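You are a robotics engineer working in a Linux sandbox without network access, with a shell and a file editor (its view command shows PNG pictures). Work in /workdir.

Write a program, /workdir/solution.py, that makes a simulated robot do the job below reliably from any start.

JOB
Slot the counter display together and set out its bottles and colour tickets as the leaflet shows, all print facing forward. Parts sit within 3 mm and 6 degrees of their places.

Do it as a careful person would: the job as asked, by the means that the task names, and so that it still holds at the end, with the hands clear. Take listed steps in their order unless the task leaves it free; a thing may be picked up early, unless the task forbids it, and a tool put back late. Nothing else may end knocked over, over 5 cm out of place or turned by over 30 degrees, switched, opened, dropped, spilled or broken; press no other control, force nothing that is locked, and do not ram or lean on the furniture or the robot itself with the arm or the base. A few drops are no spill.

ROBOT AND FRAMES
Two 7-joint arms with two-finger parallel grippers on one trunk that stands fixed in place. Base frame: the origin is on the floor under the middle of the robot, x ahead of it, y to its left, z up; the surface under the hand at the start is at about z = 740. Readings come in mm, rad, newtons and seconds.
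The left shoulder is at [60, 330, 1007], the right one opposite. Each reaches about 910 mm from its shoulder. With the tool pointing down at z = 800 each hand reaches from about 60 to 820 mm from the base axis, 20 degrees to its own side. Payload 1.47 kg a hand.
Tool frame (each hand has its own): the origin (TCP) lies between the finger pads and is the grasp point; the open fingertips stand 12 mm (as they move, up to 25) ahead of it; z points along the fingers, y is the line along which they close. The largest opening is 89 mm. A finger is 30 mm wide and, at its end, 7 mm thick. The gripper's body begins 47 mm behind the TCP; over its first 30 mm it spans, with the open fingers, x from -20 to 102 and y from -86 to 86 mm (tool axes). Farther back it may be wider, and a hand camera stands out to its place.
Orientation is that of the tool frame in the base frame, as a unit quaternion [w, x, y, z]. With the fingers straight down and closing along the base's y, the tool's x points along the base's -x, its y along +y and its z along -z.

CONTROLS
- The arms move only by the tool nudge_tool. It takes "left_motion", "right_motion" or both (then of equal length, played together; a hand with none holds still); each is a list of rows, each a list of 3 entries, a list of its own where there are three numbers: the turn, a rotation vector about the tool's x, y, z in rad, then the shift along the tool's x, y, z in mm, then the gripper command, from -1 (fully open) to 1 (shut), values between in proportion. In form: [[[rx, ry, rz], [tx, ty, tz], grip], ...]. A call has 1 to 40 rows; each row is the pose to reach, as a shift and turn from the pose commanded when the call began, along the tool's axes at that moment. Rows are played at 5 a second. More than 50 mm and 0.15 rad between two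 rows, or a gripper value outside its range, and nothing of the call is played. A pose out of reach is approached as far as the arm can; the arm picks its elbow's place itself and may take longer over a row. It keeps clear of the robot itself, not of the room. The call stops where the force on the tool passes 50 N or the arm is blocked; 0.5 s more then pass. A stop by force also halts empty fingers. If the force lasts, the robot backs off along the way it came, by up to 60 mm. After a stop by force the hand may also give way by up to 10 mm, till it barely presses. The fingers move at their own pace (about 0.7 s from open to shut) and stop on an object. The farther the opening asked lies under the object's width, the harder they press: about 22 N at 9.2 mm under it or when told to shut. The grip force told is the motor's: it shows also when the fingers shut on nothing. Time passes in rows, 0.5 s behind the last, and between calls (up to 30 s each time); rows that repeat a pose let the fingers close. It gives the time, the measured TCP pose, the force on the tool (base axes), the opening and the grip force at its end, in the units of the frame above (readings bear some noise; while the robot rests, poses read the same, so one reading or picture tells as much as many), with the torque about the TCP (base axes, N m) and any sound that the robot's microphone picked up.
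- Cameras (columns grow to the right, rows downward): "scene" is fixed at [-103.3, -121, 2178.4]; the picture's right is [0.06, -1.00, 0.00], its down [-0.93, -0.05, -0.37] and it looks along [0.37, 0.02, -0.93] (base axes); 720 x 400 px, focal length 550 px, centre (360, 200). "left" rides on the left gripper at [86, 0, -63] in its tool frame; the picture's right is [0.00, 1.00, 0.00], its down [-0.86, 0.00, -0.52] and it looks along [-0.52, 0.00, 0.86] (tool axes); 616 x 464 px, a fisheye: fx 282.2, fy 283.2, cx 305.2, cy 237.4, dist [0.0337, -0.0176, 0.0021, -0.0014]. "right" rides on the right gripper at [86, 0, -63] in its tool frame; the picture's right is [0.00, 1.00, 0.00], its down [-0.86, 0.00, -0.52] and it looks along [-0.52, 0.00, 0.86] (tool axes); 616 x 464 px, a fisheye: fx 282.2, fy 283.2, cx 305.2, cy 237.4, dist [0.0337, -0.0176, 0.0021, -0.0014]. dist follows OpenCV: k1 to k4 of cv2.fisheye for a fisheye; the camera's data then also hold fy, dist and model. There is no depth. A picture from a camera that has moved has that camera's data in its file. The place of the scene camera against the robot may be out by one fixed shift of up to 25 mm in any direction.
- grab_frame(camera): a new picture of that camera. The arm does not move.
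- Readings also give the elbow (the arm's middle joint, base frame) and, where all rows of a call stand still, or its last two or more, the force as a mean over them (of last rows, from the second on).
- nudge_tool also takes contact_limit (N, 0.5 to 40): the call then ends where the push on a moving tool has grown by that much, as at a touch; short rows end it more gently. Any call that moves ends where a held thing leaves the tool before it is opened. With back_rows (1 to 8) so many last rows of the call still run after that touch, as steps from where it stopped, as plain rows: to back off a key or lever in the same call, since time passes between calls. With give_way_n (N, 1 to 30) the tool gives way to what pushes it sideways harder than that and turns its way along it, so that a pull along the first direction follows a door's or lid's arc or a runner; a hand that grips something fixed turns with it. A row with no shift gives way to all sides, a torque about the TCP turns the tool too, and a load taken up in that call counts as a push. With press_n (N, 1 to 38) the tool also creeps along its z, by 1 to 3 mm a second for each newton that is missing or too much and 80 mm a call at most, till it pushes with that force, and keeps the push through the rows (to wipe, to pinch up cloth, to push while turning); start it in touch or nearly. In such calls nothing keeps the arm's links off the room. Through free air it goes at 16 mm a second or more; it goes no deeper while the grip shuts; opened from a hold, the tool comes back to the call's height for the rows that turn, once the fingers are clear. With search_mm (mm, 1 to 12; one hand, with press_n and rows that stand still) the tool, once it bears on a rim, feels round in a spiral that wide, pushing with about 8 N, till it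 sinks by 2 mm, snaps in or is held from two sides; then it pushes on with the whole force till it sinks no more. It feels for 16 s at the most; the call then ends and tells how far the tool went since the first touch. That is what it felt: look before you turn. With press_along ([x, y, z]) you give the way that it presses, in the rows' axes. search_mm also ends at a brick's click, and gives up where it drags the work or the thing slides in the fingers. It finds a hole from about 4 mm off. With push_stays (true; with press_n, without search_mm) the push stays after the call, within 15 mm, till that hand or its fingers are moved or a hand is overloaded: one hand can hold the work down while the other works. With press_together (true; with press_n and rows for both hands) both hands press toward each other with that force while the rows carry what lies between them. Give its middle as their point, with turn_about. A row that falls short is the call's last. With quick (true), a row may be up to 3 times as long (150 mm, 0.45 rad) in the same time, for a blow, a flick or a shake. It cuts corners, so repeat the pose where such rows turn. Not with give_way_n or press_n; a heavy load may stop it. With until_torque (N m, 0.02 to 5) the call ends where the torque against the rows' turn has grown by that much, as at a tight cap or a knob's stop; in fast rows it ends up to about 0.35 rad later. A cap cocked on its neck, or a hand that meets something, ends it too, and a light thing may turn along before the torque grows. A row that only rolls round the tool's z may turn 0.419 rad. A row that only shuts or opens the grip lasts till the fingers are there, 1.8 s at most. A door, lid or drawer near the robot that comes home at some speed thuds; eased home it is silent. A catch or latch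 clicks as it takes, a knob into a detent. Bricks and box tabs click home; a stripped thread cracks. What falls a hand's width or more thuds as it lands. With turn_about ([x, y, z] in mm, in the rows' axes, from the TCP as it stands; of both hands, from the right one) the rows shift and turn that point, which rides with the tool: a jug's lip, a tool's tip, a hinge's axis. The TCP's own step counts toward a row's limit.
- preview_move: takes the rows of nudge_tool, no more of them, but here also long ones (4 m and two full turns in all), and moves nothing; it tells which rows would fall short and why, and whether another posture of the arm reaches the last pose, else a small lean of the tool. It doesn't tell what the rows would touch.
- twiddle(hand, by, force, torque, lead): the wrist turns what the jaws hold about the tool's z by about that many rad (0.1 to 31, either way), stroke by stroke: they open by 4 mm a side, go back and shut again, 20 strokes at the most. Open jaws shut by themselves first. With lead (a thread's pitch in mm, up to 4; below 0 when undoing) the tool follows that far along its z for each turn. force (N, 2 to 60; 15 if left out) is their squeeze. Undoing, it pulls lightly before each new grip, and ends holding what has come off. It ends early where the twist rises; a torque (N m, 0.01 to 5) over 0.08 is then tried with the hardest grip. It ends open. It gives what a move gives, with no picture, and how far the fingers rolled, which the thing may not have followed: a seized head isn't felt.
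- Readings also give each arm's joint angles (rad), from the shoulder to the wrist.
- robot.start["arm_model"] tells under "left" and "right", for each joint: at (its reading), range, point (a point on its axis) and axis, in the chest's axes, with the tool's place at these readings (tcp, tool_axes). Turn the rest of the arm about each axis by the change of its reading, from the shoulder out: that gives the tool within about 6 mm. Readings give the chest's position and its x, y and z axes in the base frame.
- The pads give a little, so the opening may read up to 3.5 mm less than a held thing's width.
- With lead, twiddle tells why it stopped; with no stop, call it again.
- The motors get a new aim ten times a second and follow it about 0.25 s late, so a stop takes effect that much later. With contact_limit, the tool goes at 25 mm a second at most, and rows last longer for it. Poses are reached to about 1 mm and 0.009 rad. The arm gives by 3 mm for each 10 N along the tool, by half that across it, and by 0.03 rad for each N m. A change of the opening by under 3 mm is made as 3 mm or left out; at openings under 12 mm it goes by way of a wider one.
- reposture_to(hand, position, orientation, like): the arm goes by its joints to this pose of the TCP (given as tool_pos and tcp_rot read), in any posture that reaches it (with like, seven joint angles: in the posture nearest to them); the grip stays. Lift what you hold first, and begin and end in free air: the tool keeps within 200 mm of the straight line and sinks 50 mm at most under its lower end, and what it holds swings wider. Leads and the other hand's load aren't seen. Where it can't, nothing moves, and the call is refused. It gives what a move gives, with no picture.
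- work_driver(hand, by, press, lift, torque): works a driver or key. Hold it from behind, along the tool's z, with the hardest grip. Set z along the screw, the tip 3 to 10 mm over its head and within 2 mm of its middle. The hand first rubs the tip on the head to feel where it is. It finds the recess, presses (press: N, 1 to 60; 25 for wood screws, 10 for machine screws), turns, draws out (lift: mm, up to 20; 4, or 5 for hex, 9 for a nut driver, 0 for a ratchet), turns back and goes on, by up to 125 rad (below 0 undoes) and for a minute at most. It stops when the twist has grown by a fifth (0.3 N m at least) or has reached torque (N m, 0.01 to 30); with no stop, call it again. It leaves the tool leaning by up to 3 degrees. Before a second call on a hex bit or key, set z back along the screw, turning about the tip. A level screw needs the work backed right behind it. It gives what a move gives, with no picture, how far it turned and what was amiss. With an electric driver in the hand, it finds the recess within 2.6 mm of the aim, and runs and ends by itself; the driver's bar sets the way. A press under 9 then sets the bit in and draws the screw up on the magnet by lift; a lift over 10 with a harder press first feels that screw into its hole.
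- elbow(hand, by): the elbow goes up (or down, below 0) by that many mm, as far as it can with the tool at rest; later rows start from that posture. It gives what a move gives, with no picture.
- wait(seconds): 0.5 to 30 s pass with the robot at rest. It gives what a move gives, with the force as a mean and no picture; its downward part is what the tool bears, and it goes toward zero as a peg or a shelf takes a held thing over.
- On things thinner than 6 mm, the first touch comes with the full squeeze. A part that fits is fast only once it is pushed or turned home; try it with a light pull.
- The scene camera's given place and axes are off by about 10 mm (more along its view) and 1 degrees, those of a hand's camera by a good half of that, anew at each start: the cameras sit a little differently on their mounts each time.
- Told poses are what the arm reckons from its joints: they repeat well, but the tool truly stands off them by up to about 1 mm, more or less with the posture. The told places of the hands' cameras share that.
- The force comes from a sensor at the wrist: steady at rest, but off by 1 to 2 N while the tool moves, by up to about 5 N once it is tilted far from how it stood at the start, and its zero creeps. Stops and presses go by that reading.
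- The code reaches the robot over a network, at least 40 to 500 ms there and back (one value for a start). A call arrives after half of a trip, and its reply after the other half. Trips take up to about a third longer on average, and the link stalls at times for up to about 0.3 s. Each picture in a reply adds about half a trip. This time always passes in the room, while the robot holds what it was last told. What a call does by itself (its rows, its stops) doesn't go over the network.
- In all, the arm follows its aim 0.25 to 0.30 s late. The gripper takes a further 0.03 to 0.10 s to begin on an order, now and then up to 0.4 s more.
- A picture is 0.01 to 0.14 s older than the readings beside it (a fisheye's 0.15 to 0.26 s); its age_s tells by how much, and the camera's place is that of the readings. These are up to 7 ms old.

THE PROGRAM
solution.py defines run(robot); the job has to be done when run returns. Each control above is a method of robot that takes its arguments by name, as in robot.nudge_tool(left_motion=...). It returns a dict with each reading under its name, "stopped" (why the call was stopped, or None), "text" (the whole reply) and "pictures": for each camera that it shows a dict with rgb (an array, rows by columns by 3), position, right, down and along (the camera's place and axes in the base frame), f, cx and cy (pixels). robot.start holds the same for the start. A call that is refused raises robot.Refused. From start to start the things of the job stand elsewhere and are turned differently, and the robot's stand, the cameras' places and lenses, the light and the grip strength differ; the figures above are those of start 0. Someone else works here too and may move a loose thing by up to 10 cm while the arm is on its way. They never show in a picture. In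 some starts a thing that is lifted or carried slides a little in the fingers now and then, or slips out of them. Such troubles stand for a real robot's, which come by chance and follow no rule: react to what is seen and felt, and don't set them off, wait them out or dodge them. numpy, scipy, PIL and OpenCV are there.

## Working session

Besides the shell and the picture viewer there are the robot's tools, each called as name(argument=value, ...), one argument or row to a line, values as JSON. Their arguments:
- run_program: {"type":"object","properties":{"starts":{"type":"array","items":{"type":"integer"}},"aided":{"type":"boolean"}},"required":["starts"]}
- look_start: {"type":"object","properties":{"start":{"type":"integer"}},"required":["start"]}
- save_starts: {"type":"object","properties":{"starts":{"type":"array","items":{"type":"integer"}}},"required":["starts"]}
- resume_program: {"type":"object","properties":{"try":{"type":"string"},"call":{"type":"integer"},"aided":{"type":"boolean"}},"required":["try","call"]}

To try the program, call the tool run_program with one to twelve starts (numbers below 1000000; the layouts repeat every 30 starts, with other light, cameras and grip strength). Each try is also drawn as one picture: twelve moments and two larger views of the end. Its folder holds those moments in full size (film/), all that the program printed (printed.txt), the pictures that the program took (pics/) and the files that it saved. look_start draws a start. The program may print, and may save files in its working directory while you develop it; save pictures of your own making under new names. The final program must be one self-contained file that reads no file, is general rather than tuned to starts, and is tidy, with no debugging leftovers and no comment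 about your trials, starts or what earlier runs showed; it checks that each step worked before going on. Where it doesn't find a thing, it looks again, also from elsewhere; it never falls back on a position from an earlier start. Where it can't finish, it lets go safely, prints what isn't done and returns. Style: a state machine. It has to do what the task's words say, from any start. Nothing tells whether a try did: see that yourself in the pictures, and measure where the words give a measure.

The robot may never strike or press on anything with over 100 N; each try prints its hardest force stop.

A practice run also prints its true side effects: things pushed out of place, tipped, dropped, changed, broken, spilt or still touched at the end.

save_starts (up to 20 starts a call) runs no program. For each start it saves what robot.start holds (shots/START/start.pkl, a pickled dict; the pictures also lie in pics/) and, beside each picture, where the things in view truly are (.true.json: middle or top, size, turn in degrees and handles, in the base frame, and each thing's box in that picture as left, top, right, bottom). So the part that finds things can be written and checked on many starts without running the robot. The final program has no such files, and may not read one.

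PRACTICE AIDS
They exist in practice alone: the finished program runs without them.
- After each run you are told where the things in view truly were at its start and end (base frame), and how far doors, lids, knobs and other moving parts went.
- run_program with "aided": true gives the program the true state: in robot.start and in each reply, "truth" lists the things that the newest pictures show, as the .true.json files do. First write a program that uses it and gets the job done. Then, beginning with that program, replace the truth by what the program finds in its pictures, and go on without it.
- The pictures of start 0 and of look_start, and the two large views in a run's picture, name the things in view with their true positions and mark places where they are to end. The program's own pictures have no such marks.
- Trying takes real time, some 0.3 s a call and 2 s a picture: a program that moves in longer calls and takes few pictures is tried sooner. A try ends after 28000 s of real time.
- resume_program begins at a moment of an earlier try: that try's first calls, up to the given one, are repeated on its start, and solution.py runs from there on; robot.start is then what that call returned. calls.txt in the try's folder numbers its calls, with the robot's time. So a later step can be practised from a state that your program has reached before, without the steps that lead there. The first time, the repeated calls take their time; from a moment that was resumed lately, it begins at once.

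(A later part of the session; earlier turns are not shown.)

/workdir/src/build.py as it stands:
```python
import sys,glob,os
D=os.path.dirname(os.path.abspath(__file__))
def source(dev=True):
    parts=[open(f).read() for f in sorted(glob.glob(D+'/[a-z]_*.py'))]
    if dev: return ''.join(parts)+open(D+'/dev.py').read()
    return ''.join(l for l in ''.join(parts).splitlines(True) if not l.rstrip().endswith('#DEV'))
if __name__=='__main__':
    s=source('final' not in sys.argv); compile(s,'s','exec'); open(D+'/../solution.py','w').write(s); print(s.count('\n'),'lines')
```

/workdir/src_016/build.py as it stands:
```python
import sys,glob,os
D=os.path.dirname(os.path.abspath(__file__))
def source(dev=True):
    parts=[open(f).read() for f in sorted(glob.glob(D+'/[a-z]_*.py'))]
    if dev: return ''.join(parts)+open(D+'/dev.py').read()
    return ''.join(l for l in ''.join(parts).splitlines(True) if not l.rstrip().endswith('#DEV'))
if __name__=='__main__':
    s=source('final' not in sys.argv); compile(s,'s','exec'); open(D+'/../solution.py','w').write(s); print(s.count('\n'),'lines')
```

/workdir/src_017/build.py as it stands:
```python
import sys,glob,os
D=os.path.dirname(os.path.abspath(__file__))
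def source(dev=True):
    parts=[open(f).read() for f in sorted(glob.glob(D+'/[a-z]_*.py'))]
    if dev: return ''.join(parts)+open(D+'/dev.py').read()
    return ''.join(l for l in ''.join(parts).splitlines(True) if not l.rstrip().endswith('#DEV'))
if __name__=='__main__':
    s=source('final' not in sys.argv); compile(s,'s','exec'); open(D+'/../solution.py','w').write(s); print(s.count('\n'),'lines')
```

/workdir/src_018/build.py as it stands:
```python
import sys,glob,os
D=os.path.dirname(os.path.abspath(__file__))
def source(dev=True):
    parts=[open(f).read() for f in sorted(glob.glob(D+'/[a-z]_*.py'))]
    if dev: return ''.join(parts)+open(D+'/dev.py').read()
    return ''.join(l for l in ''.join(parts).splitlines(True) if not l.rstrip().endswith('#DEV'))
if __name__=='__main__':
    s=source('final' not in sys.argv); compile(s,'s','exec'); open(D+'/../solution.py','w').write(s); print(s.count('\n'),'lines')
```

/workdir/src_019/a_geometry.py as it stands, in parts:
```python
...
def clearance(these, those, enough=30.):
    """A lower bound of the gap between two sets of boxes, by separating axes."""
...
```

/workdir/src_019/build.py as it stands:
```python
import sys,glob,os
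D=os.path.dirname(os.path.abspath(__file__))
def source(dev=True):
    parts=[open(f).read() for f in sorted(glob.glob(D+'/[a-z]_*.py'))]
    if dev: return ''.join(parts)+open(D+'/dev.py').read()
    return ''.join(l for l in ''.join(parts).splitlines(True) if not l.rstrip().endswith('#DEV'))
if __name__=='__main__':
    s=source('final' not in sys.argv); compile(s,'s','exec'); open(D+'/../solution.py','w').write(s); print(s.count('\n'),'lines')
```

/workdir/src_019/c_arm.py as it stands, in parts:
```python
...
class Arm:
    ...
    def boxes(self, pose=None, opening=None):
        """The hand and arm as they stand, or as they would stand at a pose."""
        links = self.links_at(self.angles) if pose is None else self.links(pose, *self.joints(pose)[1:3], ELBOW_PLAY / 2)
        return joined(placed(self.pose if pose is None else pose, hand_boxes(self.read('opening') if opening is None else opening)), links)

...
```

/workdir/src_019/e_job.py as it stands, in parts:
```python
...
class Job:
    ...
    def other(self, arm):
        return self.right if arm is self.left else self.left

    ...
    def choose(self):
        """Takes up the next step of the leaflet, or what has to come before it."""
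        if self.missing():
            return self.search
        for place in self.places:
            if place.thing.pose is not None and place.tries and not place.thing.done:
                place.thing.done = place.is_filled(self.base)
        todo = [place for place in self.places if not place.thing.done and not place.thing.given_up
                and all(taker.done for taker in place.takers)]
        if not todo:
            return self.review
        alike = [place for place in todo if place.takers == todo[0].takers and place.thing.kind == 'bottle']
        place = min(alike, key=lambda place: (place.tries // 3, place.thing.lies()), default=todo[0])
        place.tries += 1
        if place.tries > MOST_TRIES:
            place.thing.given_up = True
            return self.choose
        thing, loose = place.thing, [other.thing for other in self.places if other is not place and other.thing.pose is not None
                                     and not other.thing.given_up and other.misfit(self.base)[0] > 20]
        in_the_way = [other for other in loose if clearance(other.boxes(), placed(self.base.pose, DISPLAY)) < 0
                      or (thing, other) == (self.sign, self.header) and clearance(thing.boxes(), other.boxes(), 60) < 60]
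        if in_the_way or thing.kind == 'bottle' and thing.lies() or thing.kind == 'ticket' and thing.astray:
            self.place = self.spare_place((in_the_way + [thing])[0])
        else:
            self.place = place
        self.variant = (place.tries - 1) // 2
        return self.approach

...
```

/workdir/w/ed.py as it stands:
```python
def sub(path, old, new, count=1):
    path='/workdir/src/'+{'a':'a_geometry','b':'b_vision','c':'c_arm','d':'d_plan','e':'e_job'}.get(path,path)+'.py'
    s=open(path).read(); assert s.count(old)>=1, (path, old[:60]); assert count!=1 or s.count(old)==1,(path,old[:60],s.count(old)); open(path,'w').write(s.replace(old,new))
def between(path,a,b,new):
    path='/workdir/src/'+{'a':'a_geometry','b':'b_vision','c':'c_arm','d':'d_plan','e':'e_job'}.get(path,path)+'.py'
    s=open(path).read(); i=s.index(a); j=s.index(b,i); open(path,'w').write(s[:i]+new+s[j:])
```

```bash
cd /workdir; cat w/all.sh w/two.sh; cat src/dev.py; cat w/sim2.py
```

```text
cd /workdir/w; export OMP_NUM_THREADS=1 OPENBLAS_NUM_THREADS=1
L="${@:-$(seq 0 29)}"
echo $L | tr ' ' '\n' | xargs -P2 -I{} sh -c 'timeout 500 python sim.py {} > /tmp/sim_{}.txt 2>&1'
for i in $L; do cat /tmp/sim_$i.txt | cut -c1-330; done
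cd /workdir/w; export OMP_NUM_THREADS=1 OPENBLAS_NUM_THREADS=1; P=$1; shift
echo "$@" | tr ' ' '\n' | xargs -P2 -I{} sh -c "timeout 140 python $P {} > '/tmp/two_{}.txt' 2>&1"
for i in "$@"; do cat /tmp/two_$i.txt | cut -c1-220 | tail -${T:-4}; done


import pickle, time
class Dev:
    def __init__(s):
        s.f=None; s.n=0; s.clock=0; s.calls=0; s.truth=[]; s.k=0; s.t0=time.time(); s.job=None; s.save=True; s.snaps={}
    def note(s,*a):
        if s.f is None: s.f=open('log.txt','w'); s.c=open('calls.log','w')
        print(f'{s.clock:4.0f} #{s.calls}',*[str(x).replace('np.float64','') for x in a],file=s.f,flush=True)
    def call(s,control,args,r):
        s.calls+=1; s.clock=r.get('clock',s.clock)
        if s.f is None: s.note('begin')
        if r.get('truth') is not None and control=='grab_frame': s.truth=r['truth'] if not isinstance(r['truth'],dict) else r['truth'].get('things',[])
        if control=='grab_frame':
            s.n+=1; s.last_pic=r['pictures'][args['camera']]
            return
        h=args.get('hand') or ('left' if 'left_motion' in args else 'right')
        if control!='wait': print(s.calls,s.clock,control,h,len(args.get(h+'_motion',[])),args.get('contact_limit'),r[h+'_tool_pos'],r[h+'_joint angles'],r[h+'_elbow'],'F',r[h+'_wrist_force'],r[h+'_ft_torque'],r[h+'_opening'],r['stopped'],file=s.c,flush=True)
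        if r['stopped'] and 'as much as was asked' not in r['stopped']: s.note('STOP',r['stopped'][:100])
        for line in r['text'].split('\n'):
            if 'sound' in line or 'thud' in line or 'click' in line: s.note('SOUND',line)
    def state(s,job,state):
        s.job=job
        if s.save and job.room is not None: s.snapshot(job,state)
        if state.__name__ in('approach','search','recover','back_off','survey','review','stop','put_back','present','receive'): s.note('==',state.__name__,job.place.thing.name if job.place else '','real',round(time.time()-s.t0))
    def snapshot(s,job,state):
        p,g=job.place,job.grasp
        d=dict(state=state.__name__,n=s.n,k=s.k,calls=s.calls,things={t.name:{k:v for k,v in vars(t).items() if k!='shape'} for t in [job.base,*job.things]},tries=[q.tries for q in job.places],
               arms=[dict({k:v for k,v in vars(a).items() if k not in('link','camera','load','model','chest','shoulder')},load=a.load and a.load.name,camera=vars(a.camera)) for a in job.arms],
               place=None if p is None else job.places.index(p) if p in job.places else dict(vars(p),thing=p.thing.name,takers=()),
               grasp=g and dict(vars(g),arm=g.arm.name),job={k:v for k,v in vars(job).items() if isinstance(v,(int,float,bool,np.ndarray))})
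        s.snaps[s.calls]=d
        with open('states.pkl','ab') as f: pickle.dump(d,f)
    def restore(s,job,d):
        by={t.name:t for t in [job.base,*job.things]}
        for n,v in d['things'].items(): vars(by[n]).update({k:x for k,x in v.items() if k!='last_place'})
        for q,n in zip(job.places,d['tries']): q.tries=n
        for a,v in zip(job.arms,d['arms']):
            v=dict(v); vars(a.camera).update(v.pop('camera')); v.pop('rest',0); v['load']=by.get(v['load']); vars(a).update(v)
        p=d['place']
        if isinstance(p,int): job.place=job.places[p]
        elif p: job.place=Place(by[p['thing']],p['seat'],p['stages'],final=False); vars(job.place).update(dict(p,thing=by[p['thing']]))
        if d['grasp']: job.grasp=Grasp.__new__(Grasp); vars(job.grasp).update(dict(d['grasp'],arm=getattr(job,d['grasp']['arm'])))
        vars(job).update(d['job']); job.room=d['job'].get('room',job.base.pose); s.calls=d['calls']; return getattr(job,d['state'])
    def views(s,views):
        for k,v in enumerate(views): v.index=s.n-len(views)+k+1
    def true(s,thing):
        key={'panel':'panel','bottle':thing.name.split()[0]+' dummy','tier':thing.colour,'ticket':'ticket'}.get(thing.kind) or thing.name.split()[-1 if 'rail' in thing.name else 0]
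        c=carried(thing.pose,(0,0,thing.shape.height/2)); T=[t for t in s.truth if key in t['name']]
        if not T: return ''
        t=min(T,key=lambda t:np.linalg.norm(c-t['centre'])); return f"err {(c-t['centre']).round(1)} tilt {t['tilt']}"
    def where(s,job,thing):
        if thing.pose is None: return 'None'
        k=inverse(job.base.pose)@thing.pose
        return f"{k[:3,3].round(1)} r{np.degrees(unscrew(k)[3:]).round(1)} {s.true(thing)}"
    def found(s,job,thing,shares): s.note('found',thing.name,[float(x) for x in shares],s.where(job,thing))
    def dump(s,job,tag,views,things,extra=None):
        if not s.save: return
        s.k+=1
        d=dict(views=[dict(index=v.index,told=v.told,mount=v.camera.mount,balance=v.camera.balance,error=v.error,robot=v.robot_boxes,hand='left' if v.camera is job.left.camera else 'right') for v in views],
               poses={t.name:t.pose for t in [job.base,*job.things]},things=[t.name for t in things],extra=extra,reading={k:v for k,v in job.link.reading.items() if k not in('pictures','truth','text')})
        pickle.dump(d,open(f'f{s.k:03d}_{tag}.pkl','wb'))
    def calibrated(s,job,share,close,wide):
        s.note('cal',round(share,2),len(close),len(wide),job.base.pose[:3,3].round(2),(unscrew(job.base.pose)[3:]*1e3).round(1),*[(unscrew(a.camera.mount)*[1,1,1,1e3,1e3,1e3]).round(1) for a in job.arms],'view err',np.array([unscrew(v.error)*[1,1,1,1e3,1e3,1e3] for v in close+wide]).std(0).round(2))
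        s.dump(job,'survey',close+wide,[job.base]+[t for t in job.things if t.pose is not None])
    def fitted(s,job,tag,views,things,share,before):
        t=things[0]; s.dump(job,tag,views,things,before)
        d=unscrew(inverse(before)@t.pose)
        s.note(f'f{s.k}',tag,len(views),round(share,2),'moved',d[:3].round(1),np.degrees(d[3:]).round(1),s.where(job,t) if tag!='held' else s.true(t),*[f'{o.name[0]}:{np.degrees(unscrew(o.pose)[3]):.1f}' for o in things[1:] if o.kind=='panel'])
    def plan(s,job,g,goal,grasps):
        t=job.place.thing; s.note('plan',t.name,grasps.index(g),round(g.cost,1),g.arm.name,g.grip[:3,3].round(),round(heading(g.taking(t))),g.spin is not None and round(heading(g.giving(goal))),g.width,'odd'*bool(g.odd),'lean',round(apart(attitude(heading(g.grip)),g.grip)[1]),g.tilt)
    def relays(s,best):
        for c,ch in best[:1]: s.note('relay',[round(c,1) for c,_ in best],*[f"{g.arm.name[0]}({g.cost:.1f}) w{g.width:.0f} {g.grip[:3,3].round()} z{g.grip[:3,2].round(1)};" for g in ch])
        if not best: s.note('NOTE no relay')
    def review(s,job,views):
        s.dump(job,'review',views,[t for t in job.things if t.pose is not None]); out=[]
        for t in job.things:
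            if t.pose is not None:
                p=t.pose; h,c=fit(views,{t:LOOSE/2},job.solids,(4,2.5,2))[t]; out.append(f"{t.name}:{h/max(c,1):.2f}/{c}/{job.place_of(t).misfit(job.base)[0]:.1f}"); t.pose=p
        s.note(f'review f{s.k}',*out)
    def lowered(s,job,height,offset,met):
        arm=job.grasp.arm; d=unscrew(inverse(job.target)@job.place.thing.pose)
        if met or height<0: s.note('  low',round(height,1),offset.round(1),'MET' if met else '',job.stand().round(1),(d[3:]*1e3).round())
    def finish(s,job):
        s.note('END',[t.name for t in job.things if not t.done],'troubles',job.troubles,'pics',s.n,'real',round(time.time()-s.t0))
DEV=Dev(); np.set_printoptions(suppress=True,linewidth=250)
RESUME=None
def resumed(robot):
    import base64,zlib
    d=pickle.loads(zlib.decompress(base64.b64decode(RESUME)))
    robot.start.setdefault('arm_model',d['arm_model']); robot.start['pictures']={h:{'rgb':np.random.randint(150,170,(40,40,3))} for h in('left','right')}
    job=Job(robot); first=DEV.restore(job,d); return job,first
"""python sim2.py [v] cNN (dump case) | rNN[:name] (random fall)"""
from sim import *
import fall
def random_fall(J,seed,name):
    rng=np.random.default_rng(seed); t=J.things[rng.integers(18)] if not name else rng.choice([t for t in J.things if name in t.name])
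    home=t.middle()
    for p in J.places[:J.things.index(t)]: p.thing.pose=p.goal(J.base); p.thing.done=True; p.tries=1
    if t is J.sign: J.header.pose=J.room@S.STRIP_HOLDERS[0]
    goal=J.place_of(t).goal(J.base)[:3,3]; t.pose=None
    rests={'panel':[S.turn('x',90),S.turn('x',-90)],'strip':[S.turn('y',90),S.turn('y',-90)],'tier':[S.turn('y',180),S.turn('y',90),S.turn('y',180)],'bottle':[S.turn('y',90)],
           'ticket':[S.turn('y',90),S.turn('y',-90),S.turn('x',90),S.turn('x',-90),S.turn('x',180)]}[t.kind]
    for _ in range(3000):
        s=rng.uniform(); c=home*s+goal*(1-s)+rng.normal(0,45,3); yaw=rng.uniform(0,360) if t.kind in('bottle','ticket') else rng.normal(0,20)
        P=S.frame(c)@S.turn('z',yaw)@rests[rng.integers(len(rests))]@S.frame(-t.shape.middle); b=S.placed(P,t.shape.boxes)
        loc=S.carried(S.inverse(J.room),c); fl=J.floored(loc[None])[0,2]+J.room[2,3]
        P=S.raised(P,fl-((b[:,0,2]-S.extents(b)[:,2]).min() if t.kind!='bottle' else c[2]-t.diameter/2)+.01)
        if loc[0]>-230 and S.clearance(S.placed(P,S.grown(t.shape.boxes,-1.5)),J.obstacles() if 0 else S.joined(J.solids(t),S.placed(J.room,S.joined(S.MAT,S.LEAFLET))))>0: t.pose=P; return t
    return None
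def case(arg,verbose):
    n,_,name=arg[1:].partition(':'); n=int(n); rob=Sim(n%30); J=SJ(rob); rob.J=J; D=S.DEV; log=[]
    if arg[0]=='c':
        run,k=fall.cases()[n]; d=pickle.load(open(glob.glob(rd(run)+f'/f{k:03d}_*.pkl')[0],'rb'))
        for t in [J.base,*J.things]: t.pose=d['poses'][t.name]
        J.room=J.base.pose; t=[t for t in J.things if t.name==d['things'][0]][0]; t.pose,t.astray=pickle.load(open(f'/tmp/v2_{n}.pkl','rb'))
        if not t.astray: return
        for p in J.places[:J.things.index(t)]: p.thing.pose=p.goal(J.base); p.thing.done=True; p.tries=1
        for o in J.things:
            if o.pose is None: o.given_up=True
    else:
        J.room,P=true_poses(J,n%30); J.base.pose=J.room
        for t in J.things: t.pose=P[t.name]
        t=random_fall(J,n,name)
        if t is None: print(arg,'no place'); return
        t.astray=True
    J.truth=(J.room,{}); where=D.where(J,t); J.place_of(t).tries=1; t.vouched=True
    for n_ in('call','views','fitted','lowered','calibrated','found','finish','dump'): setattr(D,n_,lambda *a,**k:None)
    steps=[]
    def state(job,st):
        rob.state=st.__name__; steps.append(rob.state)
        if t.done or t.given_up or len(steps)>70: raise StopIteration
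    def note(*a):
        if verbose or a[0] in('TROUBLE','NOTE back off','NOTE no relay'):
            l=' '.join(str(x) for x in a).replace('np.float64','')
            if l not in log or verbose: log.append(l); print('    ',l,f'[{rob.state}]',flush=True)
    D.state=state; D.note=note; S.print=lambda *a:None; t0=time.time(); rob.state=''
    for arm in J.arms: arm.asked_opening=30; arm.straighten(arm.rest)
    rob.worst={}
    try: J.run(J.choose)
    except StopIteration: pass
    print(arg,'OK ' if t.done else 'FAIL',t.name,J.room[:2,3].round(),where,'takes',steps.count('take'),'handovers',steps.count('receive'),'troubles',J.troubles,'cpu',round(time.time()-t0),{k:(v[0],v[1][0],v[3]) for k,v in rob.worst.items() if v[0]<8},flush=True)
if __name__=='__main__':
    for a in sys.argv[1:]:
        if a!='v': case(a,'v' in sys.argv)
```

```bash
cd /workdir; python src/build.py; time bash w/all.sh 0 1 2 3 5 7 8 9 2>&1 | cut -c1-200 | tail -30
```

```text
2245 lines
L0 [532.  -5.] undone [] troubles 0 clock 1358 cpu 41 sw 65 49 (9, 1) {}
   plan header sign 0 19.7 left [  0.  96. 127.] 94 90 4  lean 72 4
   NOVIEW tall black bottle 1
L1 [682.  95.] undone [] troubles 0 clock 1423 cpu 43 sw 70 35 (13, 2) {}
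   plan header sign 0 15.0 left [  0.  96. 127.] 90 90 4  lean 72 0
L2 [682.  -5.] undone [] troubles 0 clock 1239 cpu 32 sw 55 30 (6, 1) {}
   plan cream tier 0 9.4 left [-16.  26.  30.] 89 -90 17.0  lean 0 6
L3 [632. 145.] undone [] troubles 0 clock 1401 cpu 40 sw 55 33 (10, 1) {}
   plan header sign 0 19.8 left [  0.  96. 127.] 94 90 4  lean 72 4
L5 [682.  95.] undone [] troubles 0 clock 1395 cpu 48 sw 54 28 (15, 2) {}
L7 [482.  95.] undone [] troubles 0 clock 1502 cpu 45 sw 66 80 (9, 1) {'arms': (9, 'left', 'middle rail', 'release')}
   plan right side panel 0 10.5 left [-12.   0.  87.] 180 180 6  lean 40 0
   plan small blue bottle 0 12.7 right [-17.   0.  36.] -180 -45 32 odd lean 73 0
L8 [632. 145.] undone [] troubles 0 clock 1487 cpu 81 sw 55 30 (12, 1) {'wall': (6, 'right', '', 'raise_arms')}
L9 [482. -55.] undone [] troubles 0 clock 1509 cpu 44 sw 54 94 (3, 0) {}
real	3m23.534s
user	6m12.472s
sys	0m0.485s
```

```bash
cd /workdir; time T=3 bash w/two.sh sim2.py r1:rail r2:tier r3:ticket r4:bottle r5:front r6:rail r7:tier r8:ticket r9:bottle r10:front r11:rail r12:tier
```

```text
r1:rail OK  middle rail [682.  95.] [-31.6   7.2   2. ] r[ 26.1  87.2 -26.1]  takes 1 handovers 1 troubles 0 cpu 19 {}
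r2:tier OK  gold tier [682.  -5.] [-178.   322.2   -6. ] r[ 50.8 172.7  -0. ]  takes 1 handovers 2 troubles 0 cpu 71 {}
r3:ticket OK  black ticket [632. 145.] [-68.7 -68.9   1.5] r[-114.    24.3  114. ]  takes 2 handovers 1 troubles 0 cpu 23 {}
r4:bottle OK  small blue bottle [532.  95.] [-125.6 -180.1   -2. ] r[ 27.6  86.9 -27.6]  takes 4 handovers 0 troubles 0 cpu 13 {}
r5:front FAIL front sign [682.  95.] [-81.8  55.5   2. ] r[ -5.2 -89.9  -5.2]  takes 8 handovers 0 troubles 0 cpu 30 {}
r6:rail OK  middle rail [582. 145.] [-29.4  -5.4   2. ] r[-36.8  84.4  36.8]  takes 1 handovers 1 troubles 0 cpu 23 {}
r7:tier OK  gold tier [482.  95.] [-163.7  222.2    7. ] r[ 15.6  89.  -15.6]  takes 1 handovers 1 troubles 0 cpu 21 {}
r8:ticket OK  white ticket [632. 145.] [-233.1 -100.8  -16.5] r[104.6 -37.3 104.6]  takes 2 handovers 1 troubles 0 cpu 21 {}
r9:bottle OK  tall black bottle [482. -55.] [ 144.5 -350.8    0.5] r[-124.5    5.9  124.5]  takes 2 handovers 1 troubles 0 cpu 37 {'wall': (3, 'r', 'take')}
r10:front OK  front sign [632. 145.] [-97.6  -7.2 -16. ] r[  1.4 -90.    1.4]  takes 1 handovers 1 troubles 0 cpu 25 {}
r11:rail OK  middle rail [532. 145.] [-86.2  97.1   2. ] r[-18.7 -88.6 -18.7]  takes 1 handovers 1 troubles 0 cpu 17 {}
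r12:tier OK  gold tier [532.  -5.] [-122.1  307.1   -6. ] r[ 37.6 176.   -0. ]  takes 1 handovers 2 troubles 0 cpu 86 {}
real	3m54.220s
user	6m27.502s
sys	0m0.892s
```

```bash
cd /workdir/w; timeout 300 python sim2.py v r5:front 2>&1 | cut -c1-200 | head -40; echo; timeout 200 python sim2.py v r4:bottle 2>&1 | cut -c1-200 | grep -E "plan|TROUB|OK|FAIL|NOTE" | head -20
```

```text
     plan header sign 0 0.0 left [  0.   0. 145.] 90 90 4  lean 0 0 [approach]
     closed 4 4 [0, 0, 0] [take]
     misfit 0.0 0.0 [inspect]
     plan header sign 3 0.0 left [  0.   0. 130.] -90 -90 4  lean 0 0 [approach]
     closed 4 4 [0, 0, 0] [take]
     misfit 0.0 0.0 [inspect]
     plan header sign 3 0.0 left [  0.   0. 130.] -90 -90 4  lean 0 0 [approach]
     closed 4 4 [0, 0, 0] [take]
     misfit 0.0 0.0 [inspect]
     plan header sign 6 0.1 left [ -0.  -2. 147.] -90 -90 4  lean 10 0 [approach]
     closed 4 4 [0, 0, 0] [take]
     misfit 0.0 0.0 [inspect]
     plan header sign 6 0.1 left [ -0.  -2. 147.] -90 -90 4  lean 10 0 [approach]
     closed 4 4 [0, 0, 0] [take]
     misfit 0.0 0.0 [inspect]
     plan header sign 9 0.1 left [ -0.  -2. 132.] 90 90 4  lean 10 0 [approach]
     closed 4 4 [0, 0, 0] [take]
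     misfit 0.0 0.0 [inspect]
     plan header sign 9 0.1 left [ -0.  -2. 132.] 90 90 4  lean 10 0 [approach]
     closed 4 4 [0, 0, 0] [take]
     misfit 0.0 0.0 [inspect]
     plan header sign 12 0.1 left [  0. -15. 145.] 90 90 4  lean 0 0 [approach]
     closed 4 4 [0, 0, 0] [take]
r5:front FAIL front sign [682.  95.] [-81.8  55.5   2. ] r[ -5.2 -89.9  -5.2]  takes 8 handovers 0 troubles 0 cpu 26 {}

     plan small white bottle 0 0.2 left [ -2.   1. 113.] 150 150 26.4  lean 12 0 [approach]
     plan small black bottle 0 0.3 right [ -1.   5. 114.] 105 135 26.4  lean 22 0 [approach]
     plan small blue bottle 0 1.3 right [-17.   0.  85.] -35 -45 32 odd lean 45 0 [approach]
     plan small blue bottle 3 0.3 left [ -3.  -1. 113.] 150 165 26.4  lean 12 0 [approach]
r4:bottle OK  small blue bottle [532.  95.] [-125.6 -180.1   -2. ] r[ 27.6  86.9 -27.6]  takes 4 handovers 0 troubles 0 cpu 12 {}
```

```bash
cd /workdir/w; python - <<'E'
from ed import *
sub('e',"(thing, other) == (self.sign, self.header) and clearance(thing.boxes(), other.boxes(), 60) < 60]","(thing, other) == (self.sign, self.header) and not thing.astray and clearance(thing.boxes(), other.boxes(), 45) < 45]")
E
cd ..; python src/build.py; cd w; T=2 bash two.sh sim2.py r5:front r13:header; cd ..; nohup bash w/all.sh 4 6 10 11 12 13 14 15 16 17 18 19 20 21 22 23 24 25 26 27 28 29 > /tmp/all.txt 2>&1 &
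```

```text
2245 lines
r5:front OK  front sign [682.  95.] [-81.8  55.5   2. ] r[ -5.2 -89.9  -5.2]  takes 1 handovers 1 troubles 0 cpu 17 {}
     TROUBLE there is no way to grasp the header sign [approach]
r13:header FAIL header sign [632.  45.] [166.7 138.1 -24. ] r[-3.2 90.   3.2]  takes 0 handovers 0 troubles 8 cpu 4 {}
```

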